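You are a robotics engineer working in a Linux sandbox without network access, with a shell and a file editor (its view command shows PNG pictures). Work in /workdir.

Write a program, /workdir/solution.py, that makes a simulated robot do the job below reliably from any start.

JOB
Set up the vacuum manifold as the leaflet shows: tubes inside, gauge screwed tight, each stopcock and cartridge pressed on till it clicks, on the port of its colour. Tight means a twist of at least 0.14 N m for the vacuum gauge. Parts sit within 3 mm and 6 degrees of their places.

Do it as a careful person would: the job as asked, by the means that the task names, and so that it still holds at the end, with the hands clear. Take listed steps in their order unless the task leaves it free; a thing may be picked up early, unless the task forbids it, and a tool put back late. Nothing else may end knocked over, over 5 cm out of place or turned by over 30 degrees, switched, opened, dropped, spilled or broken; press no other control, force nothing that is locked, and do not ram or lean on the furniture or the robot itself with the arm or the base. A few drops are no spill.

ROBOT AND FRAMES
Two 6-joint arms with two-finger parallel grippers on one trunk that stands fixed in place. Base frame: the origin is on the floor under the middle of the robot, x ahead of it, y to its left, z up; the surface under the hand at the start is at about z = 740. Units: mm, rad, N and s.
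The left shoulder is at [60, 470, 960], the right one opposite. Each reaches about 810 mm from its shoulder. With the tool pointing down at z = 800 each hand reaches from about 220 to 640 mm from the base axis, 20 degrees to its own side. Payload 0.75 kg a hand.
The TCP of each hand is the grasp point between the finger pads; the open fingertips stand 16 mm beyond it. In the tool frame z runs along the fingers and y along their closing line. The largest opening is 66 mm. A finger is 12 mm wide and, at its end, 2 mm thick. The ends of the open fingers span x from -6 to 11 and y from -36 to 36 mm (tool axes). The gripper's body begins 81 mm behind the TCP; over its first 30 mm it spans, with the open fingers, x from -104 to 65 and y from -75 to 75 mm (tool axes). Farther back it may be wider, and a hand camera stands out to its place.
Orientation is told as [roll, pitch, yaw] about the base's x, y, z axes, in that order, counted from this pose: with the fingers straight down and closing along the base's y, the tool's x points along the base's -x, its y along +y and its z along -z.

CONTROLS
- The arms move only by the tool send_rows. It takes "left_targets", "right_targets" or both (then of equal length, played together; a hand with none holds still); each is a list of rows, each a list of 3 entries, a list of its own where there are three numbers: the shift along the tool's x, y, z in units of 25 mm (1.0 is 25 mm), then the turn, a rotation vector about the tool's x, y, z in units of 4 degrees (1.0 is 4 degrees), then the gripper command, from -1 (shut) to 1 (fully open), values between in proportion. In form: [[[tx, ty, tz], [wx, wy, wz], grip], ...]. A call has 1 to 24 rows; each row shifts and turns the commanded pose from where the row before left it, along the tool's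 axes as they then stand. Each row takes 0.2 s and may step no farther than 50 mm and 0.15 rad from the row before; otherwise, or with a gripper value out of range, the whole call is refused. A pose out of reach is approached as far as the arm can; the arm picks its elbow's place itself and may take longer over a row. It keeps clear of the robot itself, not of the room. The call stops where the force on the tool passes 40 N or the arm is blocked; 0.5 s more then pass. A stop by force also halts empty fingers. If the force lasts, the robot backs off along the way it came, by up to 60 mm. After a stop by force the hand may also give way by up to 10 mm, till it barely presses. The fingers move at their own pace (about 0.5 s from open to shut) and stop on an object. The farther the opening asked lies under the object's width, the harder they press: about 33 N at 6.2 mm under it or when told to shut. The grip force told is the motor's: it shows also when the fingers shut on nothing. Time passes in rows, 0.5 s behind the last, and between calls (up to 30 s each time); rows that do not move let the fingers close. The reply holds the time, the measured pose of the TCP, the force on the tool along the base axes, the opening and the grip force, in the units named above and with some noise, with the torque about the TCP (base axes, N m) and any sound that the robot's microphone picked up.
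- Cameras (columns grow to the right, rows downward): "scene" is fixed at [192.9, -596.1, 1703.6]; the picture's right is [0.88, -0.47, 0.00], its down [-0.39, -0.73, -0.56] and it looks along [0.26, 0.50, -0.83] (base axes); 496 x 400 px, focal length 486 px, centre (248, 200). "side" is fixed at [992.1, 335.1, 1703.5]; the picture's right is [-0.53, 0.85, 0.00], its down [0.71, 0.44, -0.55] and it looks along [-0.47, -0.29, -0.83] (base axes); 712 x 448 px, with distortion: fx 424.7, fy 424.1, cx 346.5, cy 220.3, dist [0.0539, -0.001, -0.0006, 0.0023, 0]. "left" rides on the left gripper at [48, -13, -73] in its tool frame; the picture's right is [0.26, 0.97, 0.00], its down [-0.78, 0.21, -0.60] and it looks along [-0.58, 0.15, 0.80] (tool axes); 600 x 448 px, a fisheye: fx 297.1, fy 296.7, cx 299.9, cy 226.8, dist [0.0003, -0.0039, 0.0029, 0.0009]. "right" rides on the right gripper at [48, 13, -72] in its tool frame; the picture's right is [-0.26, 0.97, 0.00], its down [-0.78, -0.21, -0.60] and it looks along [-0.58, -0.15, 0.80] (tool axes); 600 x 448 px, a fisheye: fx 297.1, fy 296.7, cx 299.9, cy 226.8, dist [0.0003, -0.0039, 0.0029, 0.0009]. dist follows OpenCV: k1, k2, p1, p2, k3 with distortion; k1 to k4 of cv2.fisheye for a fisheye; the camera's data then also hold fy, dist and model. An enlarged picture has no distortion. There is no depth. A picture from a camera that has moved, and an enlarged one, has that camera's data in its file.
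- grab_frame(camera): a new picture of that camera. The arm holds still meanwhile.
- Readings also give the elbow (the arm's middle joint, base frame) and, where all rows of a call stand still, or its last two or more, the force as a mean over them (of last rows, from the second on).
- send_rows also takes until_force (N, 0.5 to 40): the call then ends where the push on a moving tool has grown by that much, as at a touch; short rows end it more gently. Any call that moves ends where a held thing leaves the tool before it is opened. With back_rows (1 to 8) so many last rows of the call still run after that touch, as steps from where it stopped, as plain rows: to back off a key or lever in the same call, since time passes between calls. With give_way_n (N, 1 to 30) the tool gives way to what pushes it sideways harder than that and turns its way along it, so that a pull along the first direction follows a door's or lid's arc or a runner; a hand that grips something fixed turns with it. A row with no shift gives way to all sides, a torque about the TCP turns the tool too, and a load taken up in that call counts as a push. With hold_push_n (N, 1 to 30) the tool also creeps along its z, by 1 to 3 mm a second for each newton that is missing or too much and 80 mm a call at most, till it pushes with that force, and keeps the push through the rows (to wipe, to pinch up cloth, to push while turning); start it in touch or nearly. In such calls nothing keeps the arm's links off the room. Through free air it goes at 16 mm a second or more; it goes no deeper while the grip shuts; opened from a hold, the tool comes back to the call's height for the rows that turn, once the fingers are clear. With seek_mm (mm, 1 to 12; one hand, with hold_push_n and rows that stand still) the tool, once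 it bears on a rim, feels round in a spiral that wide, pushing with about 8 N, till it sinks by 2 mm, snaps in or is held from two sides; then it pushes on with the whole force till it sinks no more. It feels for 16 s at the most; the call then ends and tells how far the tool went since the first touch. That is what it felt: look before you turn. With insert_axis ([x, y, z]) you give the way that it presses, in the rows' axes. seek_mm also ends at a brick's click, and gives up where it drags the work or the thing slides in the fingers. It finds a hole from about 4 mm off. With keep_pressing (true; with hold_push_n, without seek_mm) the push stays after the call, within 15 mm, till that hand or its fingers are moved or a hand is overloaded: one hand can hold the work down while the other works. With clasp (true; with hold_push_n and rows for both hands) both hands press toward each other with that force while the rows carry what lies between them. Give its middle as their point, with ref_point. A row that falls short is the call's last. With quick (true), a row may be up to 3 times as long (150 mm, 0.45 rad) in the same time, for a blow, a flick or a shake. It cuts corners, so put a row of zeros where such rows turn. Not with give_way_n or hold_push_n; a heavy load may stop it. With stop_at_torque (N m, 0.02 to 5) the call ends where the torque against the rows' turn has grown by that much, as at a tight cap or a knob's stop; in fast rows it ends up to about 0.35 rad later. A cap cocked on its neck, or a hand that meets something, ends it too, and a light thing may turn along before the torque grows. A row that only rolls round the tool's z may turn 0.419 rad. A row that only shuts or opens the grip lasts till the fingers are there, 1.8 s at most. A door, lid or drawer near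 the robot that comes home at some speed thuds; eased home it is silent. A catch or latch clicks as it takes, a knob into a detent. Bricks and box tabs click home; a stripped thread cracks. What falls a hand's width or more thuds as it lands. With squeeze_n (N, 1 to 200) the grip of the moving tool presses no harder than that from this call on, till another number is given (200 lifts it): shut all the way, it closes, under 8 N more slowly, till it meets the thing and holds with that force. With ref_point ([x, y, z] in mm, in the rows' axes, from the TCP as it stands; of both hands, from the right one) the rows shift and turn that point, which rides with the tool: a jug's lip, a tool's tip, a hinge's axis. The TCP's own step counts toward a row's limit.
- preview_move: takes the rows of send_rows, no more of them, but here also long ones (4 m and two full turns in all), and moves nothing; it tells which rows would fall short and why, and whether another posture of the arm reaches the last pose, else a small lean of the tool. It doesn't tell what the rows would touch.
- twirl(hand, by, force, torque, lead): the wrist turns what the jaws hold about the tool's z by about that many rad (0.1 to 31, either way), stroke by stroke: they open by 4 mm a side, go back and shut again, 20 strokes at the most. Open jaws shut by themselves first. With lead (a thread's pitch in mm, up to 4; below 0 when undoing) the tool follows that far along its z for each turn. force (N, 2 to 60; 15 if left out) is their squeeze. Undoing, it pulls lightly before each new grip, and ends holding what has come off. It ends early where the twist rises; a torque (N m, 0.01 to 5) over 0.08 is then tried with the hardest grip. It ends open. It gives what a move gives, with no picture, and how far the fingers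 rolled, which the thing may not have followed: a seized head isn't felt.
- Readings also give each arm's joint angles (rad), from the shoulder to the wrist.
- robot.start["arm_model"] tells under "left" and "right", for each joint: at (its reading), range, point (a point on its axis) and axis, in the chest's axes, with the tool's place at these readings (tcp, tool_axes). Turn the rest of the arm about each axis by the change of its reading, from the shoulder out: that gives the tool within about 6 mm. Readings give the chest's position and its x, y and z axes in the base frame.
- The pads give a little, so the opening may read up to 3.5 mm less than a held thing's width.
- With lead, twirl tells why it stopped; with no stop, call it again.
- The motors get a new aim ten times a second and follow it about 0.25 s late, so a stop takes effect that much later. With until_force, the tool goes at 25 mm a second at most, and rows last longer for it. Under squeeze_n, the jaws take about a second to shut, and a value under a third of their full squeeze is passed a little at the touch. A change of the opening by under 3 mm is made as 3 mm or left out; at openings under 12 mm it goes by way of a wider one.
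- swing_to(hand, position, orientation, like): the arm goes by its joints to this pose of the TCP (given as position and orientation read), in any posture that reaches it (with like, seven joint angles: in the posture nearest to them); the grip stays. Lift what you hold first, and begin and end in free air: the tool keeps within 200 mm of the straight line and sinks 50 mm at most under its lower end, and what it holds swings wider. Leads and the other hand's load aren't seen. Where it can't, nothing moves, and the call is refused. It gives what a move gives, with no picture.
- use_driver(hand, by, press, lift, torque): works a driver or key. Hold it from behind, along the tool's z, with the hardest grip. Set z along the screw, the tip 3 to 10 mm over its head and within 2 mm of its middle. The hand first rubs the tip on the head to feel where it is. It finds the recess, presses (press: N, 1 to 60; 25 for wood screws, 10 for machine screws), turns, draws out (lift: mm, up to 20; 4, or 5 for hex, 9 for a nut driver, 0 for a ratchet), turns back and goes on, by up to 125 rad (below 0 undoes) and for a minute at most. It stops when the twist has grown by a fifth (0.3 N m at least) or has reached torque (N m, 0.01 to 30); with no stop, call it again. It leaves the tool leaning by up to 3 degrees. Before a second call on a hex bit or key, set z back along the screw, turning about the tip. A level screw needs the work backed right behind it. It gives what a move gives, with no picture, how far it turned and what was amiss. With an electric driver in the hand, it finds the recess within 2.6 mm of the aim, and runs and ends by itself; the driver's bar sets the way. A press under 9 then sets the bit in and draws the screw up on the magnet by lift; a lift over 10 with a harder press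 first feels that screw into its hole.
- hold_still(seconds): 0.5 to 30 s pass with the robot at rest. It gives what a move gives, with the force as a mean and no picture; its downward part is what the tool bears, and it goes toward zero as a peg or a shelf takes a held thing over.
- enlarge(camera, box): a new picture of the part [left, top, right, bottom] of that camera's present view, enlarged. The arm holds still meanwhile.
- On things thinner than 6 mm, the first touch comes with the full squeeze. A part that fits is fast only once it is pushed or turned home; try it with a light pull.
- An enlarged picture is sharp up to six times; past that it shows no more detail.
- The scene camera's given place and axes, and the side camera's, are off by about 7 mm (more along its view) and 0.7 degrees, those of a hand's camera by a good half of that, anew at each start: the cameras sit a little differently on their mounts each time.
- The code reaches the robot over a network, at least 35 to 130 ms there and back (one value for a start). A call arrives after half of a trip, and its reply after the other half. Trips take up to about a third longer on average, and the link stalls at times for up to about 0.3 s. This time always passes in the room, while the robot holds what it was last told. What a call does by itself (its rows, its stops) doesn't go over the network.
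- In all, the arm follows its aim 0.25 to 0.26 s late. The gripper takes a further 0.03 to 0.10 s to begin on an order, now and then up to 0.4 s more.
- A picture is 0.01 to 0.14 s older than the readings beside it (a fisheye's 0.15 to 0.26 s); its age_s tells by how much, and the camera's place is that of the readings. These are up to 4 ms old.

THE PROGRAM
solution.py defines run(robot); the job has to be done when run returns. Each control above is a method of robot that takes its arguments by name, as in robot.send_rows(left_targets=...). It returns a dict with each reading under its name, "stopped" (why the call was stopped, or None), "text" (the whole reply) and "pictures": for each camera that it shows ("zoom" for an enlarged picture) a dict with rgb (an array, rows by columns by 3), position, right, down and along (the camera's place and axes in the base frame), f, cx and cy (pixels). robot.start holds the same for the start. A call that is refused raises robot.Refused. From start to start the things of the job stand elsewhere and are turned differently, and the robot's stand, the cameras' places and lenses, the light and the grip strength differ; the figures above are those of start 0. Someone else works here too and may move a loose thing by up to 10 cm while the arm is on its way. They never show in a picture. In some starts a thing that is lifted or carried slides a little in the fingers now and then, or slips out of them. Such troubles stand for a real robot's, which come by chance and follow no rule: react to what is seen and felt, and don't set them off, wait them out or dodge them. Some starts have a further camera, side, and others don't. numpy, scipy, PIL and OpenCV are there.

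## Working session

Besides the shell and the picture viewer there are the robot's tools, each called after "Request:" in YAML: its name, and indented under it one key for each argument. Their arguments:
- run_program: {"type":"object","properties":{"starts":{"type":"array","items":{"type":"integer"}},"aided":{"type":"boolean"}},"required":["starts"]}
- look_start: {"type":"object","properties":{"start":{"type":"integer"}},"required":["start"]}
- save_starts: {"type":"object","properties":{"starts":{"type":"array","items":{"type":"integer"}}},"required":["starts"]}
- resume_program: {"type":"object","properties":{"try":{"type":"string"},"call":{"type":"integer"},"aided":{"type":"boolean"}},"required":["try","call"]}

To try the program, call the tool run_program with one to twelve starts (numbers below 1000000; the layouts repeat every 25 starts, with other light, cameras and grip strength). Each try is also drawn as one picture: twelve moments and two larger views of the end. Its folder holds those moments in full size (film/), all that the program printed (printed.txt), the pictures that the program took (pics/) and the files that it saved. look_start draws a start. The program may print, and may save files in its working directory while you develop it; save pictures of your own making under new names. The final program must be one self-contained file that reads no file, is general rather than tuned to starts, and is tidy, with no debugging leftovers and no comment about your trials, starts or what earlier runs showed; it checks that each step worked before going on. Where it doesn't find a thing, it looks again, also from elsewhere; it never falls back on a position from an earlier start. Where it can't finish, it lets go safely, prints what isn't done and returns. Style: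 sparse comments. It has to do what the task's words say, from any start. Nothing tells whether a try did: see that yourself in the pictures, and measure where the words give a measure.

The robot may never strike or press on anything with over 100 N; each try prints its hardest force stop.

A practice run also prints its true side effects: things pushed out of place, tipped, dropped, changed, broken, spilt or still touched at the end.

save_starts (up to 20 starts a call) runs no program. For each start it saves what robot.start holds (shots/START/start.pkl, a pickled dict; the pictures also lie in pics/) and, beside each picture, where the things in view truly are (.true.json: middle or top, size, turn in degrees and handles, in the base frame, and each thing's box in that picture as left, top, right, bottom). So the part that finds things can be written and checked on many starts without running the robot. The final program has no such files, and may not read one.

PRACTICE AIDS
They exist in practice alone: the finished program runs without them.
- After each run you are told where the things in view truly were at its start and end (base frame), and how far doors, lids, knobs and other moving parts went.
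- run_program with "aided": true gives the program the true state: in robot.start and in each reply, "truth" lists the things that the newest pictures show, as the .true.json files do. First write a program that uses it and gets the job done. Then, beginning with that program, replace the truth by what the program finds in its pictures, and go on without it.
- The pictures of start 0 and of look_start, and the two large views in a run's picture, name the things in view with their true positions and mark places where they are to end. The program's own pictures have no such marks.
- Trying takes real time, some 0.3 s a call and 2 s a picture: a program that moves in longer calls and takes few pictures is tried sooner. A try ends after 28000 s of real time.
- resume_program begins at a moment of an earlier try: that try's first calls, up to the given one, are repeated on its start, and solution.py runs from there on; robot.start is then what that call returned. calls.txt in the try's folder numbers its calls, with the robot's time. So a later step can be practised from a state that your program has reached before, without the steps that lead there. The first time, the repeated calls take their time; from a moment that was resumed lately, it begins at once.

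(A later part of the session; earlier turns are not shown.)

```bash
cd /workdir && cat src/d_arm.py src/e_room.py
```

```text
# ---------------------------------------------------------------- arms

JOINTS = [0, 1, 3, 4, 5, 6]
AXES = np.eye(3)[[2, 1, 1, 0, 1, 0]]  # with the arm stretched out along x
STIFFNESS = np.array([90, 122, 230, 43, 80, 20.0])  # N m / rad
FRICTION = np.array([3.2, 1.1, 6.2, 2.3, 4.2, 2.6]) / 1000  # rad
SHOULDER_FRICTION = 39.5e-6  # rad more for each mm of reach
SAG = 6.0  # N at the wrist that the motors leave to the joints' springs
OPEN = 66.0
PINCH = 12.0  # the fingers bear on a thing this far beyond the TCP


class Stopped(Failed):
    """The robot cut a move short."""


class Lost(Failed):
    """A thing has left the fingers."""


class Arm:
    """Kinematics, calibration and command of one arm; q holds the joint angles of the pose that is read."""

    def __init__(self, robot, side):
        self.robot, self.side = robot, side
        start = robot.start
        model = start['arm_model'][side]
        points = np.vstack([np.array(model['point'])[[1, 3, 5]], model['tcp']]) + start['chest position']
        self.shoulder, self.links = points[0], np.linalg.norm(np.diff(points, axis=0), axis=1)
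        self.pivots = self.shoulder + np.outer(np.r_[0, np.cumsum(self.links)][[0, 0, 1, 2, 2, 2]], [1, 0, 0])
        self.rest = tool(0, 90, self.shoulder + [self.links.sum(), 0, 0])
        self.wrist = np.array([0, 0, -self.links[2]])
        zero = self.angles(pose(np.array(model['tool_axes']).T, points[3])) - np.array(model['at'])[JOINTS]
        self.limits = np.array(model['range'])[JOINTS] + (zero * AXES[:, 1])[:, None]
        self.offsets, self.flange, self.bias = np.zeros(6), np.eye(4), np.zeros(6)
        self.grip, self.load, self.push, self.held, self.sense = OPEN, 0.0, 0.0, None, np.zeros(6)
        self.take(start)
        self.aim = self.felt_aim()
        picture = start['pictures'][side]
        axes = Rotation.from_matrix(np.c_[picture['right'], picture['down'], picture['along']]).as_matrix()
        self.lens = inv(self.reading) @ pose(axes, picture['position'])
        self.fisheye = View(picture)

    def chain(self, q):
        T, axes, pivots = np.eye(4), [], []
        for axis, pivot, angle in zip(AXES, self.pivots, q):
            axes.append(T[:3, :3] @ axis)
            pivots.append(apply(T, pivot))
            R = rot(axis * angle)
            T = T @ pose(R, pivot - R @ pivot)
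        return T @ self.rest, np.array(axes), np.array(pivots)

    def angles(self, T):
        """Joint angles of the ideal arm at the pose T, elbow up; the arm stretches out where T is too far."""
        reach = apply(T, self.wrist) - self.shoulder
        a, b, d = *self.links[:2], np.linalg.norm(reach)
        rise = np.arcsin(reach[2] / d)
        bend = np.arccos(np.clip([(a * a + d * d - b * b) / (2 * a * d), (b * b + d * d - a * a) / (2 * b * d)], -1, 1))
        waist = np.arctan2(reach[1], reach[0])
        shoulder, pitch = -rise - bend[0], -rise + bend[1]
        R = rot([0, -pitch, 0]) @ rot([0, 0, -waist]) @ T[:3, :3] @ self.rest[:3, :3].T
        return np.array([waist, shoulder, pitch - shoulder, np.arctan2(R[1, 0], -R[2, 0]),
                         np.arccos(np.clip(R[0, 0], -1, 1)), np.arctan2(R[0, 1], R[0, 2])])

    def place(self, q=None):
        """Where the tool truly is at the readings q."""
        return self.chain((self.q if q is None else q) + self.offsets)[0] @ self.flange

    def solve(self, T):
        return self.angles(T @ inv(self.flange)) - self.offsets

    def stretch(self, T):
        return np.linalg.norm(apply(T @ inv(self.flange), self.wrist) - self.shoulder)

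    def ease(self, T):
        """Positive where T is reached clear of full stretch, of the joints' ends and of the wrist's singularity."""
        q = self.solve(T)
        room = np.minimum(q - self.limits[:, 0], self.limits[:, 1] - q).min() - 0.1
        return min((595 - self.stretch(T)) / 30, (q[4] - 0.25) / 0.3, room / 0.2, (1.7 - abs(q[3])) / 0.5)

    def bearing(self, point):
        return np.degrees(np.arctan2(point[1] - self.shoulder[1], point[0] - self.shoulder[0]))

    def take(self, reply):
        self.reply = reply
        turn = Rotation.from_euler('xyz', reply[self.side + '_orientation']).as_matrix()
        self.reading = pose(turn @ DOWN, reply[self.side + '_position'])
        self.q = self.angles(self.reading)
        self.gap = reply[self.side + '_finger_gap']

    def give(self, q, force, point=None):
        """How far the joints' springs give under a force at a point (the wrist, if none is named)."""
        _, axes, pivots = self.chain(q)
        levers = (pivots[4] if point is None else point) - pivots
        return np.cross(axes, levers) @ force / 1000 / STIFFNESS

    def felt_aim(self):
        """The commanded pose, worked out from the motors' load."""
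        force = self.reply.get(self.side + '_mean force') or self.reply[self.side + '_contact_force']
        torque = self.chain(self.q)[1] @ self.reply[self.side + '_wrist_torque'] / STIFFNESS
        return self.chain(self.q + self.give(self.q, SAG * UP - force) - torque)[0]

    def lead(self, q, sense, push=0.0):
        """The command that holds the joints at q while they slide in this sense and the fingers push downward."""
        pinch, wrist = apply(self.chain(q)[0], [(0, 0, PINCH), self.wrist])
        friction = FRICTION + np.eye(6)[1] * SHOULDER_FRICTION * np.hypot(*(wrist - self.shoulder)[:2])
        return q + self.give(q, SAG * UP) + self.give(q, (self.load - push) * UP, pinch) + friction * sense + self.bias

    def rows_to(self, command):
        goal, start = self.chain(command)[0], self.aim
        far, angle = apart(start, goal)
        count = int(max(far / 45, angle / 0.14)) + 1
        rows = []
        for i in range(count):
            T = between(start, goal, (i + 1) / count)
            step = untwist(inv(self.aim) @ T)
            rows.append([list(step[:3] / 25), list(np.degrees(step[3:]) / 4), 2 * self.grip / OPEN - 1])
            self.aim = T
        return rows

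    def still(self, count):
        return [[[0, 0, 0], [0, 0, 0], 2 * self.grip / OPEN - 1]] * count

    def rows_along(self, path, push=0.0):
        """Rows that lead the joints through the path, with their friction taken up beforehand."""
        steps = np.diff([self.q, *path], axis=0)
        senses = np.clip(steps * min(len(path), 4) / 0.002, -1, 1)
        rows = self.rows_to(self.lead(self.q, 0.7 * senses[0], self.push))
        for q, sense, force in zip(path, senses, np.broadcast_to(push, len(path))):
            rows += self.rows_to(self.lead(q, sense, force))
            self.push = force
        self.sense = np.where(np.abs(path[-1] - self.q) > 0.008, np.trunc(senses[-1]), 0)
        return rows

    def learn(self):
        """Corrects the command's drift, and the model of the joints' lag, by where a free move came to rest."""
        if not self.load:
            self.aim = between(self.aim, self.felt_aim(), 0.25)
        miss = self.angles(self.aim) - self.lead(self.q, self.sense)
        self.bias += 0.25 * np.clip(miss, -0.012, 0.012) * np.abs(self.sense)

    def line(self, poses, step):
        """Joint angles along straight lines of the tool from pose to pose."""
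        path = []
        for start, goal in zip(poses, poses[1:]):
            far, angle = apart(start, goal)
            count = int(max(far, angle * 250) / step) + 1
            path += [self.solve(between(start, goal, (i + 1) / count)) for i in range(count)]
        return path

    def outline(self, gap=None):
        """Points on the hand and on what it holds, in the tool's frame."""
        points = hand_points(self.gap if gap is None else gap, self.lens[:3, 3])
        if self.held:
            points = np.vstack([points, apply(self.held.pose, self.held.corners)])
        return points


# ---------------------------------------------------------------- the room

class Thing:
    """A thing with the parts that stand in it; spot is its x, y, z and yaw. It stands level unless it has fallen."""

    def __init__(self, name, body, turns=360, pitch=0):
        self.name, self.body, self.turns, self.pitch = name, body, turns, pitch
        self.parts, self.slots, self.hues, self.order = {}, {}, {}, None
        self.spot, self.last, self.height, self.carried, self.fallen = None, None, TABLE, False, False
        self.middle = shift(z=(body.points[:, 2].max() + body.points[:, 2].min()) / 2)

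    @property
    def pose(self):
        return self.last if self.fallen else shift(*self.spot[:3]) @ spin(self.spot[3])

    def put(self, T):
        self.spot, self.last = np.array([T[0, 3], T[1, 3], self.height, yaw_of(T), self.height]), T

    def stand(self, T, height):
        self.height, self.carried, self.fallen = height, False, False
        self.put(T)

    def drop(self, T):
        self.height, self.carried, self.fallen = TABLE, False, True
        self.put(T)

    def rests(self):
        """The ways in which it may lie turned after a fall."""
        tilts = [tip(lean) for lean in (0, -10, 10, -22, 22)] + [spin(90) @ tip(lean) @ spin(-90) for lean in (-20, 20)]
        return [spin(self.spot[3] + yaw) @ tilt for yaw in range(-32, 33, 8) for tilt in tilts]

    def credit(self, view, X):
        return 1.0

    def shape(self, without=None):
        shape = Shape().add(self.body)
        for key, (kind, position) in self.parts.items():
            if key != without:
                shape.add(kind.shape, *position)
        return shape

    def fill(self, kind):
        self.slots.update({(kind.name, i): (kind, (x, 0, kind.foot)) for i, x in enumerate(kind.slots)})
        self.parts = dict(self.slots)
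        return self


class Part(Thing):
    """A part that is out of its rack."""

    def __init__(self, kind):
        super().__init__(kind.name, kind.shape)
        self.kind = kind

    def rests(self):
        return [tip(0), tip(180)] + [spin(yaw) @ tip(lean) for yaw in range(0, 360, 12) for lean in (60, 90)]

    def credit(self, view, X):
        """Tells the part from other things, and one end from the other, by which of its bands show colour."""
        credit = 1.0
        for z, radius, vivid in self.kind.bands:
            ring = Shape(1).ring(z, radius).points
            ring = ring[~self.body.hides(ring, inv(X)[:3, 3], -2)] * [0.85, 0.85, 1]
            colour = view.colour(apply(X, ring)) if len(ring) > 10 else None
            credit *= 0.7 if colour is None else (saturation(colour) > 0.25) == vivid
        return credit


class Held:
    """What a hand holds: the thing, where it stood, its pose in the tool's frame, and the point that is pinched."""

    def __init__(self, thing, origin, held_pose, point, corners):
        self.thing, self.name, self.shape = thing, thing.name, thing.body
        self.pose, self.point, self.corners = held_pose, point, corners
        self.origin, self.last, self.cover, self.fast, self.lost = origin, origin, thing.body.opaque(), False, False


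class Room:
    """What is known of the things, and the sightings from which their places and the arms' errors are estimated."""

    def __init__(self, arms):
        self.arms, self.sightings = arms, []
        self.tank = Thing('tank', tank_shape(), 180)
        self.carrier = Thing('tube carrier', carrier_shape(), 360, 35)
        self.lid = Thing('lid', lid_shape(), 360, 35)
        self.tubes = Thing('tube rack', rack_shape(-105, 105, 32.5), 180, 40).fill(TUBE)
        self.cocks = Thing('stopcock rack', rack_shape(-103, 167, 16), 360, 40).fill(STOPCOCK).fill(GAUGE)
        self.cartridges = Thing('cartridge rack', rack_shape(-105, 105, 27.6), 180, 40).fill(CARTRIDGE)
        self.things = [self.tank, self.carrier, self.lid, self.cocks, self.cartridges, self.tubes]
        self.part = None  # the part that is out of its rack and not yet in its place

    def standing(self):
        things = self.things + [self.part] * bool(self.part and self.part.fallen)
        return [thing for thing in things if thing.spot is not None and not thing.carried]

    def lying(self, thing, place):
        """Poses in which a fallen thing may lie at this place: on the table, or in or on the tank."""
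        turns = [R @ inv(thing.middle) for R in thing.rests()]
        by_tank = (np.abs(apply(inv(self.tank.pose), [*place, 0])[:2]) < [150, 80]).all()
        return [shift(*place, TABLE + support - apply(R, thing.body.points)[:, 2].min()) @ R
                for R in turns for support in ((5, 45, 85, 120) if by_tank else [0])]

    def put(self, thing, T):
        """Notes a thing's new place; the tank and what is set into it go together."""
        stack = [other for other in self.standing() if other is self.tank or other.height > TABLE]
        for other in stack if thing in stack else [thing]:
            other.put(T)

    def forget(self, thing):
        self.sightings = [sighting for sighting in self.sightings if sighting[2] is not thing.spot]
        thing.spot, thing.hues = None, {}

    def vacant(self, thing, T):
        """Whether the thing could stand at T without running through another."""
        middle = apply(T, [(x, 0, 0) for x in (-80, 0, 80)])
        return not any((np.abs(apply(inv(other.pose), middle)[:, :2]) < [100, 30]).all(1).any()
                       for other in self.standing() if other is not thing and other.height == thing.height)

    def obstacles(self, skip=(), without=None):
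        """A function that tells how near some points come to the table and to the things."""
        solids = [(inv(thing.pose), thing.shape(without)) for thing in self.standing() if thing not in skip]

        def clearance(points, table=True):
            least = points[:, 2].min() - TABLE if table else np.inf
            for T, shape in solids:
                local = apply(T, points)
                near = local[(np.abs(local - [20, 0, 60]) < [200, 110, 130]).all(1)]
                if len(near):
                    least = min(least, shape.distance(near))
            return least
        return clearance

    def record(self, arm, thing, fit):
        spread = np.linalg.inv(fit.info + np.diag([1e-4] * 3 + [1] * 3)) + np.diag([1.0] * 3 + [0.003 ** 2] * 3)
        self.sightings = self.sightings[-89:] + [(arm, arm.q.copy(), thing.spot, fit.X, np.linalg.inv(spread))]
        self.calibrate()

    def calibrate(self):
        spots = list({id(spot): spot for _, _, spot, _, _ in self.sightings}.values())
        size = 12 * len(self.arms) + 4 * len(spots)
        column = {id(spot): 12 * len(self.arms) + 4 * i for i, spot in enumerate(spots)}
        sigma = np.r_[([0.015] * 6 + [4.0] * 3 + [0.025] * 3) * len(self.arms), [1e3, 1e3, 1.5, 1e2] * len(spots)]
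        for round_ in range(4):
            state = [np.r_[arm.offsets, untwist(arm.flange)] for arm in self.arms]
            state += [[0, 0, spot[2] - spot[4], 0] for spot in spots]
            normal, pull = np.diag(sigma ** -2), -np.concatenate(state) / sigma ** 2
            for arm, q, spot, X, weight in self.sightings:
                T, axes, pivots = arm.chain(q + arm.offsets)
                T = T @ arm.flange
                stand = shift(*spot[:3]) @ spin(spot[3])
                error = untwist(inv(T @ arm.lens @ X) @ stand)
                turns = np.vstack([axes, np.zeros((3, 3)), T[:3, :3].T])
                moves = np.cross(turns, spot[:3] - np.vstack([pivots, np.tile(T[:3, 3], (6, 1))]))
                moves[6:9] = T[:3, :3].T
                turns = np.vstack([-turns, np.zeros((3, 3)), np.radians(UP)])
                moves = np.vstack([-moves, np.eye(3), np.zeros(3)])
                slopes = np.c_[moves @ stand[:3, :3], turns @ stand[:3, :3]]
                if round_:
                    weight = weight / (1 + error @ weight @ error / 12)
                index = np.r_[12 * self.arms.index(arm) + np.arange(12), column[id(spot)] + np.arange(4)]
                normal[np.ix_(index, index)] += slopes @ weight @ slopes.T
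                pull[index] -= slopes @ weight @ error
            step = np.linalg.solve(normal, pull)
            for i, arm in enumerate(self.arms):
                arm.offsets = arm.offsets + step[12 * i:12 * i + 6]
                arm.flange = arm.flange @ twist(step[12 * i + 6:12 * i + 12])
            for spot in spots:
                spot[:4] += step[column[id(spot)]:column[id(spot)] + 4]
```

```bash
cd /workdir && cat src/f_skills.py
```

```text
# ---------------------------------------------------------------- moving and looking

LOOKS = [(0, 0, 260), (-40, 0, 340), (60, 0, 340), (0, 90, 320), (0, -90, 320), (-40, 50, 240), (-40, -50, 240)]
SWEEP = np.array(list(itertools.product((280, 430, 580), range(-600, 601, 150))))


class Skills:
    """Moves and looks of both hands."""

    def __init__(self, robot):
        self.robot = robot
        self.left, self.right = self.arms = [Arm(robot, 'left'), Arm(robot, 'right')]
        self.room = Room(self.arms)
        self.heard = ''

    def call(self, control, **arguments):
        try:
            reply = getattr(self.robot, control)(**arguments)
        except self.robot.Refused as refusal:
            raise Failed(f'{control} was refused: {refusal}') from None
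        for arm in self.arms:
            arm.take(reply)
        self.heard += reply['text']
        return reply

    def send(self, rows, **options):
        """Plays the rows of one hand or of both together."""
        count = max(map(len, rows.values()))
        rows = {arm: mine + arm.still(count - len(mine)) for arm, mine in rows.items()}
        for first in range(0, count, 24):
            try:
                reply = self.call('send_rows', **{arm.side + '_targets': mine[first:first + 24]
                                                  for arm, mine in rows.items()}, **options)
                for arm in filter(lambda arm: arm.held, self.arms):
                    leaving = arm in rows and 'left the tool' in (reply['stopped'] or '')
                    if leaving or arm.gap >= 4:
                        arm.held.last = arm.place() @ arm.held.pose
                    if leaving or arm.gap < 4:
                        arm.held.lost = True
                        raise Lost(f'the {arm.held.name} has slipped out of the fingers')
                if reply['stopped']:
                    raise Stopped(reply['stopped'])
            except Failed:
                for arm in rows:
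                    arm.aim = arm.felt_aim()
                raise

    def follow(self, arm, path, push=0.0, free=True):
        self.send({arm: arm.rows_along(path, push) + arm.still(1)})
        if free:
            arm.learn()

    def slide(self, arm, goal, step=8.0, push=0.0, free=True):
        self.follow(arm, arm.line([arm.place(), goal], step), push, free)

    def settle(self, arm, goal, point=(0, 0, PINCH), tolerance=0.8, tries=6):
        """Corrects the pose till a point that rides with the tool is at its goal."""
        for _ in range(tries):
            here = arm.place()
            miss = apply(goal, point) - apply(here, point)
            if np.hypot(*miss[:2]) < tolerance and abs(miss[2]) < 2.5 and apart(here, goal)[1] < 0.015:
                return
            self.slide(arm, goal)

    def jaws(self, *openings, squeeze_n=200):
        """Sets the opening of each (arm, mm) with the joints' friction unloaded."""
        rows = {}
        for arm, opening in openings:
            rows[arm] = arm.rows_to(arm.lead(arm.q, 0.0))
            arm.grip, arm.push = opening, 0.0
            rows[arm] += arm.still(5 if squeeze_n == 200 else 8)
        self.send(rows, squeeze_n=squeeze_n)

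    def travel(self, arm, goal, opening=None):
        """Goes to a pose by way of a height at which the hand and its load clear everything."""
        if arm.stretch(goal) > 600:
            raise Failed(f'the {arm.side} hand cannot reach {goal[:3, 3].round()}')
        clearance, points = self.room.obstacles(), arm.outline(max(arm.gap, opening or 0))
        start = arm.place()
        enough = min(15, clearance(apply(start, points)) - 1, clearance(apply(goal, points)) - 1)
        best = -np.inf, None
        for rise in (0, 20, 45, 80, 130):
            top = max(start[2, 3], goal[2, 3]) + rise
            over, above = (self.raised(arm, T, top if rise else T[2, 3]) for T in (start, goal))
            a, b = arm.solve(over), arm.solve(above)
            count = int(max(apart(over, above)[0] / 22, np.abs(b - a).max() / 0.08)) + 2
            shares = np.linspace(0, 1, count + 1)[1:]
            path = [a + (b - a) * s for s in (shares + (1 - np.cos(np.pi * shares)) / 2) / 2]
            if rise:
                path = arm.line([start, over], 15) + path + arm.line([above, goal], 12)
            least = clearance(np.vstack([apply(arm.place(q), points) for q in path]))
            best = max(best, (least, path), key=lambda option: option[0])
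            if least >= enough:
                break
        if best[0] < min(enough, 3):
            raise Failed(f'the {arm.side} hand has no clear way to {goal[:3, 3].round()}')
        if opening is not None:
            arm.grip = opening
        self.follow(arm, best[1])

    @staticmethod
    def raised(arm, T, height):
        """The pose T at this height, drawn in toward the shoulder as far as needed to reach it."""
        high = shift(z=height - T[2, 3]) @ T
        inward = unit((arm.shoulder - apply(high, arm.wrist)) * [1, 1, 0])
        for _ in range(40):
            if arm.stretch(high) <= max(590, arm.stretch(T)) + 0.01:
                break
            high = shift(*4 * inward) @ high
        return high

    @staticmethod
    def home(arm):
        return tool(0, 0, arm.shoulder * [1, 0.9, 1] + [270, 0, 30])

    def park(self, arm):
        self.travel(arm, self.home(arm))

    def picture(self, arm, points=None):
        """A view of the hand's camera, enlarged round some points (in the camera's frame) if any are given."""
        if points is None:
            picture = self.robot.grab_frame(camera=arm.side)['pictures'][arm.side]
        else:
            size = arm.fisheye.size
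            pixels = arm.fisheye.project(points).clip(0, size)
            low, high = pixels.min(0), pixels.max(0)
            side = np.clip((high - low).max() + 30, 120, size[1])
            corner = np.clip((low + high - side) / 2, 0, size - side)
            box = [int(corner[0]), int(corner[1]), int(corner[0] + side), int(corner[1] + side)]
            picture = self.robot.enlarge(camera=arm.side, box=box)['pictures']['zoom']
        view = View(picture, arm.place() @ arm.lens)
        view.blockers.append((hand_solids(arm.gap), inv(arm.lens), 0.8))
        return view

    def calibrate_lens(self, arm):
        """Finds where the camera sits on the hand from the outline of the open fingers."""
        shape, X = finger_edges(arm.gap), inv(arm.lens)
        view = self.picture(arm, apply(X, shape.points))
        view.blockers = []
        guesses = [X @ shift(*step) for step in itertools.product(np.arange(-9, 10, 2.0), repeat=3)]
        fits = [Fit(view, shape, guess, (8, 0.005), floor=8) for guess in best_guesses(view, shape, X, guesses, 4)]
        fit = max(fits, key=lambda fit: fit.score)
        if fit.score > 0.8:
            arm.flange = arm.flange @ arm.lens @ fit.X
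            arm.lens = inv(fit.X)
        return fit.score > 0.8

    def look_pose(self, arm, point, distance, tilts=(0, 12, 24, 36)):
        """A pose from which the point is seen past the fingertips."""
        sight = arm.lens[:3, 3] + distance * unit(np.array([-0.33, -0.006 * arm.lens[1, 3], 0.94]))
        headings = (0, 20, -20, 45, -45, 80, -80) if tilts[0] == 0 else arm.bearing(point) + np.array([-15, 0, 15])
        poses = [tool(heading, tilt, point) @ shift(*-sight) for tilt in tilts for heading in headings]
        return next((T for T in poses if arm.ease(T) > 0.4), max(poses, key=arm.ease))

    def add_blockers(self, arm, view, target):
        blockers = [(thing.shape(), inv(view.camera) @ thing.pose, 1.0)
                    for thing in self.room.standing() if thing is not target]
        if arm.held:
            blockers.append((arm.held.cover, inv(arm.lens) @ arm.held.pose, 1.0))
        view.blockers = view.blockers[:1] + blockers

    @staticmethod
    def paints(view, X, rack):
        """Colours of the parts in a rack, by their keys."""
        eye, colours = inv(X)[:3, 3], {}
        for key, (kind, position) in rack.parts.items():
            if kind is not GAUGE:
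                z, radius, _ = kind.bands[0]
                toward = np.degrees(np.arctan2(eye[1] - position[1], eye[0] - position[0]))
                points = np.array([apply(shift(*position) @ spin(toward + a), [radius, 0, z + dz])
                                   for a in (-45, -20, 0, 20, 45) for dz in (-1.5, 0, 1.5)])
                points = points[~rack.shape(key).hides(points, eye, 0.3)]
                colours[key] = view.colour(apply(X, points)) if len(points) > 4 else None
        return colours

    def colours(self, view, thing, X):
        """The colours in sight of the lid's ports or of the parts in a rack."""
        colours = {} if thing is self.room.carrier else self.paints(view, X, thing)
        if thing is self.room.lid and not thing.parts:
            colours = {i: view.colour(apply(X, Shape().ring(PORT_TOP, 6.5, x, y).points)) for i, (x, y) in enumerate(PORTS)}
        return {key: colour for key, colour in colours.items() if colour is not None}

    @staticmethod
    def plausible(view, thing, fit, least):
        T = view.camera @ fit.X
        return fit.score > least and fit.count >= 60 and lean_of(T) < 8 and abs(T[2, 3] - thing.height) < 22

    def hunt(self, arm, view, thing, centre, radius, yaws):
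        """Searches a view for the thing near a point; gives the fit, or None."""
        self.add_blockers(arm, view, thing)
        shape = thing.shape()
        fits = [Fit(view, shape, inv(view.camera) @ T, (15, 0.06))
                for T in search(view, shape, thing.height, centre, radius, yaws)]
        for fit in sorted(fits, key=lambda fit: -fit.score * fit.share ** 0.5):
            if fit.share > 0.55 and self.plausible(view, thing, fit, 0.6):
                fit = best_slot(view, shape, fit, thing.pitch)
                vivid = [saturation(colour) > 0.3 for colour in self.colours(view, thing, fit.X).values()]
                painted = not vivid or (np.mean(vivid) >= 0.5) == (thing is not self.room.tubes)
                if fit.score > 0.68 and painted and self.room.vacant(thing, view.camera @ fit.X):
                    return fit
        return None

    def survey(self, arm, things, points):
        """Looks at one point after the other till all the things are found."""
        for point, least in zip(points, np.linspace(0.8, 0.7, len(points))):
            missing = [thing for thing in things if thing.spot is None]
            if not missing:
                return
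            self.travel(arm, self.look_pose(arm, [*point, TABLE], 340))
            view = self.picture(arm)
            for thing in missing:
                yaws = np.arange(-90 - thing.turns / 2, -90 + thing.turns / 2, 3.0)
                fit = self.hunt(arm, view, thing, point, 160, yaws)
                if fit:
                    thing.put(view.camera @ fit.X)
                    self.room.record(arm, thing, fit)
                    view.camera = arm.place() @ arm.lens
            for thing in missing:
                if thing.spot is not None and self.look_at(arm, thing, *LOOKS[0], least) is None:
                    self.room.forget(thing)

    def measure(self, arm, thing, view=None, blockers=(), pitch=0, least=0.66):
        """The thing's pose as the hand sees it from where it is, or None if it is not near its place."""
        if thing.fallen:
            return self.measure_fallen(arm, thing)
        shape = thing.shape()
        if view is None:
            view = self.picture(arm, apply(inv(arm.place() @ arm.lens) @ thing.pose, shape.points))
        self.add_blockers(arm, view, thing)
        view.blockers += blockers
        moves = [range(-15, 16, 3), range(-15, 16, 3), [0], [0], [0], (-0.05, 0, 0.05)]
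        fit = best_slot(view, shape, refit(view, shape, inv(view.camera) @ thing.pose, (5, 0.025), moves), pitch)
        if not self.plausible(view, thing, fit, least):
            return None
        self.room.record(arm, thing, fit)
        seen = arm.place() @ arm.lens @ fit.X
        far, angle = apart(seen, thing.pose)
        if far > 4 or angle > 0.03:
            self.room.sightings.pop()
            self.room.put(thing, seen)
            self.room.record(arm, thing, fit)
        for key, colour in self.colours(view, thing, fit.X).items():
            thing.hues[key] = thing.hues.get(key, 0) + saturation(colour) ** 2 * np.exp(1j * hue(colour))
        return arm.place() @ arm.lens @ fit.X

    @staticmethod
    def fit_fallen(view, thing, groups, plane):
        """Fits of a fallen thing near the likeliest poses of each group, the best first."""
        fits = [Fit(view, thing.body, inv(view.camera) @ T, (9, 0.17), frame=thing.middle)
                for poses in groups for T in scan(view, thing.body, poses, plane)]
        merits = [(fit.score - 0.45) * fit.total * thing.credit(view, fit.X) * (fit.share > 0.25) for fit in fits]
        return [fits[i] for i in np.argsort(merits)[::-1] if merits[i] > 0]

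    def close_up(self, arm, thing, T, turns, least):
        """Tries a fallen thing in these turns and at several depths near the pose T; gives its pose, or None."""
        middle = (T @ thing.middle)[:3, 3]
        view = self.picture(arm, apply(inv(arm.place() @ arm.lens), 2 * apply(T, thing.body.points) - middle))
        self.add_blockers(arm, view, thing)
        places = [middle + share * (middle - view.camera[:3, 3]) for share in np.linspace(-0.09, 0.09, 7)]
        groups = [[shift(*place) @ R @ inv(thing.middle) for R in turns] for place in places]
        fits = self.fit_fallen(view, thing, groups, view.camera)
        if not fits or fits[0].score < 0.65 or fits[0].count < 50 or fits[0].share < least:
            return None
        thing.put(view.camera @ fits[0].X)
        return thing.pose

    def measure_fallen(self, arm, thing):
        turn = pose(thing.pose[:3, :3], [0, 0, 0])
        turns = [turn @ twist([0, 0, 0, a, b, 0]) for a, b in itertools.product((-0.1, 0, 0.1), repeat=2)]
        return self.close_up(arm, thing, thing.pose, turns, 0.25)

    def find_fallen(self, arm, thing):
        """Searches round the place of the fall, and looks closely at the likeliest finds; gives the thing's pose."""
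        tiles = np.array(list(itertools.product(range(-150, 151, 50), repeat=2)))
        fall = (thing.pose @ thing.middle)[:2, 3]
        for centre in [fall, *SWEEP[np.argsort(np.linalg.norm(SWEEP - fall, axis=1))]]:
            look = self.look_pose(arm, [*centre, TABLE + 50], 270)
            if arm.ease(look) < 0:
                continue
            self.travel(arm, look, OPEN)
            view, places = self.picture(arm), []
            groups = [self.room.lying(thing, place) for place in centre + tiles]
            for fit in self.fit_fallen(view, thing, groups, np.eye(4)):
                place = (view.camera @ fit.X @ thing.middle)[:2, 3]
                if len(places) < 3 and all(np.linalg.norm(place - other) > 25 for other in places):
                    places.append(place)
                    if self.close_up(arm, thing, view.camera @ fit.X, thing.rests(), 0.6) is not None:
                        return thing.pose
        raise Failed(f'the {thing.name} is not found after its fall')

    def look_at(self, arm, thing, dx, dy, distance, least=0.66):
        """Looks at the whole thing from above and searches for it if it has been moved; gives its pose, or None."""
        centre, middle = thing.spot[:2], thing.height + 0.6 * thing.body.points[:, 2].max()
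        self.travel(arm, self.look_pose(arm, [centre[0] + dx, centre[1] + dy, middle], distance),
                    None if arm.held else OPEN)
        seen = self.measure(arm, thing, pitch=thing.pitch, least=least)
        if seen is not None:
            return seen
        view = self.picture(arm)
        fit = self.hunt(arm, view, thing, centre, 150, thing.spot[3] + np.arange(-60, 61, 3.0))
        if not fit:
            return None
        before = thing.pose
        self.room.put(thing, view.camera @ fit.X)
        seen = self.measure(arm, thing, least=least)
        if seen is None:
            self.room.put(thing, before)
        return seen

    def locate(self, arm, thing, enough=lambda: True):
        """Looks at the thing from one side after the other till it is seen well enough."""
        if thing.fallen:
            return self.find_fallen(arm, thing)
        for look in LOOKS:
            seen = self.look_at(arm, thing, *look)
            if seen is not None and enough():
                return seen
        raise Failed(f'the {thing.name} is not seen well')
```

```bash
cd /workdir && cat src/g_handling.py
```

```text
# ---------------------------------------------------------------- handling

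HEADINGS = np.arange(-180, 180, 10.0)
ASIDE = [(0, 0), (0, 0), (0, 1), (0, -1), (1, 0), (-1, 0)]  # offsets of the aim from try to try


def pinch(heading, tilt, point):
    """The tool's pose that pinches this point."""
    return tool(heading, tilt, point) @ shift(z=-PINCH)


class Handling(Skills):
    """Taking things, checking how they sit in the fingers, and setting them into others."""

    @staticmethod
    def merits(arm, poses, opening, rise, clearance):
        """How well the hand gets to each pose of the tool and up from it."""
        points, merits = hand_points(opening, arm.lens[:3, 3]), []
        for T in poses:
            merit = min(arm.ease(T), arm.ease(shift(z=rise) @ T), 1.0)
            if merit > -0.3:
                merit = min(merit, (clearance(apply(T, points)) - 2) / 6)
            merits.append(merit - abs(wrap(yaw_of(T) + 180 - arm.bearing(T[:3, 3]))) / 600)
        return np.array(merits)

    def reach_for(self, arm, thing, local, opening, rise):
        """Brings the open fingers round a point of the thing; gives the thing's pose, or None if it has been moved."""
        before = thing.pose
        self.travel(arm, shift(z=rise) @ before @ local, OPEN)
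        seen = self.measure(arm, thing)
        if seen is None or apart(before, thing.pose)[0] > 7:
            self.locate(arm, thing)
            seen = None
        if apart(before, thing.pose)[0] > 10 or apart(before, thing.pose)[1] > 0.08:
            return None
        if seen is None:
            seen = thing.pose
            self.travel(arm, shift(z=rise) @ seen @ local, OPEN)
        arm.grip = opening
        self.slide(arm, shift(z=rise - 4) @ seen @ local, step=3)
        self.slide(arm, seen @ local, step=6)
        closer = self.measure(arm, thing)
        seen = seen if closer is None or apart(closer @ local, seen @ local)[0] > 5 else closer
        self.settle(arm, seen @ local, tolerance=1.0, tries=4)
        return seen

    def close_on(self, arm, thing, stand, point, width, corners):
        """Shuts the fingers on a thing at the pose stand, and tells whether they hold it."""
        self.jaws((arm, 0.0))
        if not width - 5 < arm.gap < width + 4:
            self.jaws((arm, width + 12))
            return False
        held = inv(arm.place()) @ stand
        arm.held = Held(thing, stand, shift(y=-apply(held, point)[1]) @ held, point, corners)
        return True

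    def rise(self, arm, height, step=8.0):
        here = arm.place()
        self.slide(arm, self.raised(arm, here, here[2, 3] + height), step, free=False)

    def back_off(self, arm):
        """Rises till the hand and what it holds are clear of everything."""
        clearance, points, here = self.room.obstacles(), arm.outline(), arm.place()
        heights = range(0, 161, 20)
        self.rise(arm, next((h for h in heights if clearance(apply(shift(z=h) @ here, points)) > 15), heights[-1]))

    def inspect(self, arm, view=None):
        """Measures how the held thing sits in the fingers; tells whether it was seen there."""
        held = arm.held
        if view is None:
            view = self.picture(arm, apply(inv(arm.lens) @ held.pose, held.corners))
        view.blockers = view.blockers[:1]
        across = unit(held.pose[1, :3] * [1, 1, 0])
        frame = pose(np.c_[np.cross(across, UP), across, UP], held.point)
        moves = [range(-8, 9, 2), [0], range(-16, 11, 2), [0], np.arange(-0.3, 0.31, 0.04), [0]]
        fit = refit(view, held.shape, inv(arm.lens) @ held.pose, (3, 0.6, 3, 0.015, 0.06, 0.015), moves, frame)
        if fit.score < 0.55 or fit.count < 20:
            return False
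        turn = lever_turn(view, fit.X) if held.shape is STOPCOCK.shape else None
        held.pose = arm.lens @ fit.X @ spin(turn or 0.0)
        return True

    def present(self, arm, thing, seat, heights):
        """Brings the held thing over its seat in the other, lower after each look; gives the seat's pose."""
        for leeway in (7, 12, 20):
            goal = thing.pose @ seat
            for i, height in enumerate(heights):
                over = shift(z=height) @ goal @ inv(arm.held.pose)
                if i:
                    self.slide(arm, over, step=5)
                else:
                    self.travel(arm, over)
                self.inspect(arm)
                seen = self.measure(arm, thing)
                if not i and (seen is None or apart(seen @ seat, goal)[0] > leeway):
                    break
                goal = goal if seen is None else seen @ seat
            else:
                return goal
            self.locate(arm, thing)
        raise Failed(f'the {thing.name} is not seen past the {arm.held.name}')

    def align(self, arm, goal, height, tolerance=1.0):
        self.settle(arm, shift(z=height) @ goal @ inv(arm.held.pose), arm.held.pose[:3, 3], tolerance)

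    def height_over(self, arm, goal):
        return (inv(goal) @ arm.place() @ arm.held.pose)[2, 3]

    def lower(self, arm, goal, height, push=0.0, step=4.0):
        """Moves the held thing straight to a height over the goal; gives the height that it got to."""
        path = arm.line([arm.place(), shift(z=height) @ goal @ inv(arm.held.pose)], step)
        self.follow(arm, path + path[-1:], np.r_[np.linspace(arm.push, push, len(path)), push], free=False)
        return self.height_over(arm, goal)

    def insert(self, arm, thing, seat, depth):
        """Leads the held part into a hole of this depth; gives the seat's pose and how far over it the part has stopped."""
        goal = self.present(arm, thing, seat, [depth + 25, depth + 5])
        self.align(arm, goal, depth + 2, 1.1)
        self.lower(arm, goal, depth - 4, step=2)
        return goal, self.lower(arm, goal, 0, push=2.5, step=2)

    def let_go(self, arm, opening, rise):
        """Opens the fingers and draws them up and back from what they held."""
        arm.load, arm.held = 0.0, None
        self.jaws((arm, arm.grip))
        here = arm.place()
        self.jaws((arm, opening))
        back = here @ shift(z=-rise / 2)
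        self.follow(arm, arm.line([here, back, self.raised(arm, back, here[2, 3] + rise)], 6), free=False)

    def set_down(self, arm, goal):
        thing = arm.held.thing
        self.travel(arm, shift(z=40) @ goal @ inv(arm.held.pose))
        self.inspect(arm)
        self.align(arm, goal, 32)
        with suppress(Stopped):
            self.lower(arm, goal, -1, push=1.5)
        thing.drop(goal)
        self.let_go(arm, min(arm.gap + 16, OPEN), 60)

    @staticmethod
    def landings(part, grip, tilt):
        """Poses of a part on the table near its place, as the tool sets it down at this tilt."""
        spots = sorted(itertools.product(range(300, 561, 40), range(-460, -139, 40)),
                       key=lambda spot: np.linalg.norm(spot - part.spot[:2]))
        for spot, heading in itertools.product(spots, range(-180, 180, 30)):
            T = pinch(heading, tilt, (*spot, TABLE)) @ inv(grip)
            yield shift(z=TABLE - apply(T, part.kind.corners)[:, 2].min()) @ T

    def righting(self, part, slot, opening):
        """A grip on a fallen part, the pose to set it down in, and whether that is its slot or just a step toward it."""
        arm, kind, clearance = self.right, part.kind, self.room.obstacles(skip=[part])
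        lying = shift(z=max(TABLE - apply(part.pose, part.body.points)[:, 2].min(), 0)) @ part.pose

        def merits(poses):
            return self.merits(arm, poses, opening, 45, clearance)

        options = []
        for tilt in range(-175, 181, 5):
            grips = np.array([pinch(heading, tilt, kind.point) for heading in HEADINGS])
            slopes = (lying @ grips)[:, 2]
            usable = (slopes[:, 2] < -0.62) & (slopes[:, 0] < 0.72) & (np.abs(slopes[:, 1]) < 0.15)
            options += sorted(zip(merits(lying @ grips[usable]), HEADINGS[usable], itertools.repeat(tilt)))[-1:]
        for lean, (merit, heading, tilt) in itertools.product((0, 90, 180), sorted(options, reverse=True)):
            grip, rest = pinch(heading, tilt, kind.point), tilt - np.sign(tilt) * lean
            if merit < 0.1 or not -45 <= rest <= 50:
                continue
            if lean == 0:
                goals = slot @ np.array([spin(yaw) for yaw in ([0] if kind is STOPCOCK else HEADINGS)])
                there = merits(goals @ grip)
                if there.max() > 0.1:
                    return grip, goals[there.argmax()], True
                continue
            later = np.array([pinch(heading + yaw, way * (lean - 45), kind.point) for yaw in (0, 180) for way in (1, -1)])
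            for goal in self.landings(part, grip, rest):
                if (merits([goal @ grip])[0] > 0.3 and clearance(apply(goal, kind.corners), table=False) > 30
                        and merits(goal @ later).max() > 0.5):
                    return grip, goal, False
        raise Failed(f'the fallen {kind.name} is out of reach')

    def stand_up(self, rack, key):
        """Finds a part that has fallen and stands it in its rack again, by way of the table if it must be turned over."""
        arm, part, (kind, position) = self.right, self.room.part, rack.slots[key]
        opening = 2 * kind.radius + 16
        for _ in range(8):
            off = inv(rack.pose @ shift(*position)) @ self.locate(arm, part)
            if np.linalg.norm(off[:3, 3]) < 7 and lean_of(off) < 10:
                break
            grip, goal, upright = self.righting(part, rack.pose @ shift(*position), opening)
            seen = self.reach_for(arm, part, grip, opening, 40)
            if seen is None or not self.close_on(arm, part, seen, kind.point, 2 * kind.radius, kind.corners):
                self.back_off(arm)
                continue
            part.carried = True
            self.rise(arm, 35)
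            self.inspect(arm)
            if not upright:
                self.set_down(arm, goal)
            elif self.slot_in(rack, inv(rack.pose) @ goal, opening):
                break
        else:
            raise Failed(f'the fallen {kind.name} cannot be stood up')
        rack.parts[key], self.room.part = (kind, position), None

    def slot_in(self, rack, seat, opening):
        arm, depth = self.right, rack.body.points[:, 2].max() - seat[2, 3]
        for aside in ASIDE:
            if self.insert(arm, rack, seat @ shift(*aside), depth)[1] < 4:
                self.let_go(arm, opening, 50)
                return True
            self.rise(arm, depth + 15)
        self.set_down(arm, arm.held.origin)
        return False
```

```bash
cd /workdir && sed -n 1,260p src/h_job.py
```

```text
# ---------------------------------------------------------------- the job

THREAD_TOP = -4.6  # the gauge's foot under the port's top as the thread begins
GAUGE_SEAT = -9.7
SOCKET = 9.0  # how deep a stopcock or a cartridge sits
STROKE = 2.6
TIGHT = 0.27  # N m as read, of which up to 0.1 is the wrist's friction


class Job(Handling):
    port_hues = gauge_port = None

    def prepare(self):
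        for arm in self.arms:
            home = self.home(arm)
            angles = Rotation.from_matrix(home[:3, :3] @ DOWN).as_euler('xyz')
            self.call('swing_to', hand=arm.side, position=list(home[:3, 3]), orientation=list(angles),
                      like=[0, 0, 0, 1.7, 0, 1.4, 0])
            arm.aim = home
        self.jaws((self.left, OPEN), (self.right, OPEN))
        room = self.room
        for thing in room.things:
            room.forget(thing)
        for arm, things in ((self.left, [room.carrier, room.lid, room.tank]),
                            (self.right, [room.cocks, room.cartridges, room.tubes, room.tank])):
            side = np.sign(arm.shoulder[1])
            points = [(x, side * y) for x, y in ((420, 300), (600, 320), (480, 80), (330, 200), (600, 200), (480, 450),
                                                 (660, 420), (330, 400), (400, 0))]
            for point in points:
                self.travel(arm, self.look_pose(arm, [*point, TABLE], 340))
                if self.calibrate_lens(arm):
                    break
            self.survey(arm, things, points)
            if room.tank.spot is not None:
                self.locate(arm, room.tank)
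            self.park(arm)
        for thing in room.things:
            if thing.spot is None:
                raise Failed(f'the {thing.name} is not found')

    def tank_place(self):
        """A free place for the tank at which the right hand reaches all the ports and the left hand its middle."""
        tank, left, right = self.room.tank, self.left, self.right
        lid = RIM - LID_PLUG + PORT_TOP
        options = []
        for x, y, yaw in itertools.product(range(300, 500, 10), range(-60, 121, 10), range(-125, -50, 5)):
            T = shift(x, y, TABLE) @ spin(yaw)
            gauge, port, knob = apply(T, [(*GAUGE_PORT, lid + 45), (*PORTS[0], lid + 95), np.add(KNOB, [0, 0, RIM + 15])])
            if apply(T, [(-130, -58, 0), (130, -58, 0)])[:, 0].min() > 240:
                cost = (3 * max(right.stretch(pinch(0, 0, gauge)) - 565, 0)
                        + max(right.stretch(pinch(right.bearing(port), 30, port)) - 560, 0)
                        + max(left.stretch(pinch(0, 0, knob)) - 570, 0)
                        + 0.03 * apart(T, tank.pose)[0] + 5 * apart(T, tank.pose)[1])
                options.append((cost, T))
        clearance = self.room.obstacles(skip=[tank])
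        ring = Shape(8).rect(-130, 130, -58, 58, 0).points
        walls = np.vstack([ring + [0, 0, z] for z in (3, 14, 26, 45, 80)])
        best = np.inf, tank.pose
        for cost, T in sorted(options, key=lambda option: option[0]):
            if cost > best[0]:
                break
            least = clearance(apply(T, walls), table=False)
            if least > 8 and cost + 2 * max(25 - least, 0) < best[0]:
                way = np.vstack([apply(between(tank.pose, T, share), walls) for share in (0.2, 0.4, 0.6, 0.8)])
                if clearance(way, table=False) > 8:
                    best = cost + 2 * max(25 - least, 0), T
        return best[1]

    def grip_tank(self, goal):
        """Both hands take the tank by its end walls; tells whether they hold it."""
        tank = self.room.tank
        clearance, tilts = self.room.obstacles(skip=[tank]), range(0, 50, 5)
        for arm, end in ((self.left, -125.7), (self.right, 125.7)):
            grips = [pinch(90, tilt, (end, 0, RIM - 16)) for tilt in tilts]
            # Near full stretch the joints' friction reads as a large force.
            merits = [min(0.5, *self.merits(arm, [tank.pose @ grip, goal @ grip], 34, 45, clearance))
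                      - max(arm.stretch(tank.pose @ grip) - 470, 0) / 200 - lean / 400 for lean, grip in zip(tilts, grips)]
            if self.reach_for(arm, tank, grips[np.argmax(merits)], 34, 40) is None:
                return False
        self.jaws((self.left, 0.0), (self.right, 0.0))
        return all(4 < arm.gap < 13 for arm in self.arms)

    def carry_tank(self, goal):
        tank = self.room.tank
        grips = {arm: inv(tank.pose) @ arm.place() for arm in self.arms}
        for _ in range(8):
            start = tank.pose
            count = int(max(apart(start, goal)[0], 130 * apart(start, goal)[1]) / 5) + 2
            poses = [shift(z=z) @ start for z in (2, 4, 6)]
            poses += [shift(z=6) @ between(start, goal, (i + 1) / count) for i in range(count)]
            poses += [shift(z=z) @ goal for z in (6, 4, 2, 0, 0)]
            push = [-2, -4, -5] + [-5] * count + [-5, -5, -4, -2, 0]
            with suppress(Stopped):
                self.send({arm: arm.rows_along([arm.solve(T @ grips[arm]) for T in poses], push) for arm in self.arms})
            tank.put(between(*(arm.place() @ inv(grips[arm]) for arm in self.arms), 0.5))
            if apart(tank.pose, goal)[0] < 12 or min(arm.gap for arm in self.arms) < 4:
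                return

    def draw_tank(self):
        """Moves the tank to where the right hand can work on all of it."""
        tank = self.room.tank
        for _ in range(4):
            goal = self.tank_place()
            if apart(tank.pose, goal)[0] < 20 and apart(tank.pose, goal)[1] < 0.2:
                return
            if self.grip_tank(goal):
                self.carry_tank(goal)
            self.jaws((self.left, 34), (self.right, 34))
            for arm in self.arms:
                self.rise(arm, 45)
            self.park(self.right)
            self.locate(self.left, tank)

    def grip_for(self, thing, point, opening, rise):
        """A grip of the left hand across the carrier or the lid that also suits its way into the tank."""
        arm, options = self.left, list(itertools.product((0, 180), range(0, 35, 5)))
        grips, over = [pinch(heading, tilt, point) for heading, tilt in options], shift(z=RIM) @ self.room.tank.pose
        merits = np.minimum(self.merits(arm, thing.pose @ grips, opening, rise, self.room.obstacles(skip=[thing])),
                            self.merits(arm, over @ grips, opening, 25, lambda _: 10))
        return grips[np.argmax(merits - np.array(options)[:, 1] / 150)]

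    def fetch(self, thing, point, width, opening, load):
        arm = self.left
        for _ in range(4):
            seen = self.reach_for(arm, thing, self.grip_for(thing, point, opening, 60), opening, 40)
            if seen is None:
                continue
            if self.close_on(arm, thing, seen, point, width, thing.body.corners()):
                thing.carried, arm.load = True, load
                self.rise(arm, 40)
                self.inspect(arm)
                return
            self.rise(arm, 40)
        raise Failed(f'the {thing.name} could not be taken')

    def watch(self):
        """Where the tank is for the left hand, from one picture of the right camera that also shows what is held."""
        arm, tank = self.left, self.room.tank
        here = arm.place() @ arm.held.pose
        X = inv(self.right.place() @ self.right.lens)
        view = self.picture(self.right, apply(X, np.vstack([apply(here, arm.held.corners), apply(tank.pose, tank.body.corners())])))
        view.blockers.append((hand_solids(arm.gap), X @ arm.place(), 3.0))
        held = refit(view, arm.held.shape, X @ here, (4, 0.015), [range(-12, 13, 3)] * 2 + [(-4, 0, 4), [0], [0], [0]])
        seen = self.measure(self.right, tank, view, [(arm.held.cover, held.X, 1.0)])
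        if seen is None:
            return None
        if held.score < 0.7:
            return tank.pose
        return level(here @ inv(self.right.place() @ self.right.lens @ held.X) @ seen)

    def hover(self, thing):
        """Brings what the left hand holds just over the tank's rim; gives the tank's pose."""
        arm, tank = self.left, self.room.tank
        for _ in range(3):
            self.travel(self.right, self.look_pose(self.right, apply(tank.pose, [20, 0, RIM + 45]), 310, (35, 25)), OPEN)
            before = tank.pose
            self.travel(arm, shift(z=RIM + 18) @ before @ inv(arm.held.pose))
            self.inspect(arm)
            seen = self.watch()
            if seen is not None and apart(seen, before)[0] < 12:
                self.align(arm, seen, RIM + 12)
                closer = self.watch()
                return seen if closer is None or apart(closer, seen)[0] > 7 else closer
            self.park(arm)
            self.locate(self.right, tank)
        raise Failed(f'the {thing.name} could not be brought over the tank')

    def dip_in(self, rim, dip):
        """Dips one end of the held thing into the rim, leads it up to the wall there, and levels it lower down."""
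        arm = self.left
        poses = [rim @ twist([x, 0, z, 0, np.radians(dip) * share, 0]) @ inv(arm.held.pose)
                 for x, z, share in ((-3, 5 + 2 * dip, 1), (-3, -1, 1), (1, -2, 1), (1, -9, 0.5), (0, -15, 0))]
        self.slide(arm, poses[0], step=4)
        self.settle(arm, poses[0], arm.held.pose[:3, 3], 1.0, 4)
        self.follow(arm, arm.line([arm.place()] + poses[1:], 2), free=False)
        self.inspect(arm)
        return self.height_over(arm, rim) < -9 and lean_of(inv(rim) @ arm.place() @ arm.held.pose) < 2.2

    def set_in(self, thing, seat, dip, opening, rise):
        """Lowers the carrier or the lid onto its seat in the tank and lets go."""
        arm = self.left
        for aside in ASIDE:
            goal = self.hover(thing) @ shift(z=seat)
            if self.dip_in(goal @ shift(*aside, RIM - seat), dip):
                if RIM - seat > 25:
                    self.lower(arm, goal, 10, step=6)
                if self.lower(arm, goal, -3, push=1.5, step=2.5) < 3:
                    thing.stand(goal, TABLE + seat)
                    self.let_go(arm, opening, rise)
                    return
            self.lower(arm, goal, RIM - seat + 20)
        raise Failed(f'the {thing.name} does not go into the tank')

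    def sits(self, arm, thing):
        """Looks whether the carrier or the lid lies level on its seat."""
        seen = self.locate(arm, thing)
        return lean_of(seen) < 1.8 and abs(seen[2, 3] - thing.height) < 4

    def put_in_tank(self, thing, seat, dip, point, width, opening, rise, load):
        arm = self.left
        for _ in range(3):
            if thing.fallen and not arm.held:
                self.park(self.right)
                far, angle = apart(self.locate(arm, thing), shift(z=seat) @ self.room.tank.pose)
                if far < 9 and angle < 0.04:
                    thing.stand(thing.pose, TABLE + seat)
                    if self.sits(arm, thing):
                        return self.park(arm)
            if not arm.held:
                self.fetch(thing, point, width, opening, load)
            self.set_in(thing, seat, dip, opening - 2, rise)
            if self.sits(arm, thing):
                return self.park(arm)
        raise Failed(f'the {thing.name} does not sit in the tank')

    def put_carrier(self):
        self.put_in_tank(self.room.carrier, TANK_FLOOR, 4.5, KNOB, 18, 32, 70, 1.5)

    def centre_carrier(self):
        """The carrier has some play, and the tubes push it aside: slides it back to the middle of the tank."""
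        arm, tank, carrier = self.left, self.room.tank, self.room.carrier
        self.park(self.right)
        for _ in range(4):
            rim = apply(self.locate(arm, tank), [0, 0, RIM])
            seen = self.measure(arm, carrier)
            miss = rim - apply(self.locate(arm, carrier) if seen is None else seen, [0, 0, 30])
            if np.hypot(*miss[:2]) < 1.4:
                return
            seen = self.reach_for(arm, carrier, self.grip_for(carrier, KNOB_TOP, 28, 40), 28, 45)
            if seen is not None and self.close_on(arm, carrier, seen, KNOB_TOP, 18, [KNOB_TOP]):
                goal = shift(*miss[:2]) @ seen @ inv(arm.held.pose)
                self.settle(arm, goal, arm.held.pose[:3, 3], 0.7)
                self.let_go(arm, 28, 50)

    def put_lid(self):
        self.put_in_tank(self.room.lid, RIM - LID_PLUG, 2.5, BAR, 29.5, 46, 50, 3.5)

    def take(self, rack, key, seat, opening, depth):
        """The right hand takes a part out of its rack, in a grip that also suits its seat."""
        if key not in rack.parts:
            self.stand_up(rack, key)
        arm, (kind, position) = self.right, rack.parts[key]
        part, tilts = Part(kind), [0] if kind is GAUGE else range(15, 50, 5)
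        headings = HEADINGS[np.abs(wrap(2 * HEADINGS)) <= 50] if kind is STOPCOCK else HEADINGS
        for _ in range(4):
            clearance, options = self.room.obstacles(without=key), []
            for tilt in tilts:
                grips = [pinch(heading, tilt, kind.point) for heading in headings]
                here = self.merits(arm, rack.pose @ shift(*position) @ grips, opening, 60, clearance)
                there = self.merits(arm, seat @ grips, opening, depth + 20, clearance)
                merits = np.minimum(here, there if kind is STOPCOCK else there.max()) + 0.05 * here
                options.append((merits.max() - abs(tilt - 27) / 100, tilt, grips[merits.argmax()]))
            local = shift(*position) @ max(options)[2]
            seen = self.reach_for(arm, rack, local, opening, kind.length - kind.grip + 20)
            if seen is None:
                continue
            if self.close_on(arm, part, seen @ shift(*position), kind.point, 2 * kind.radius, kind.corners):
                del rack.parts[key]
                self.room.part, part.carried = part, True
                self.rise(arm, rack.body.points[:, 2].max() - kind.foot + 12, 5)
```

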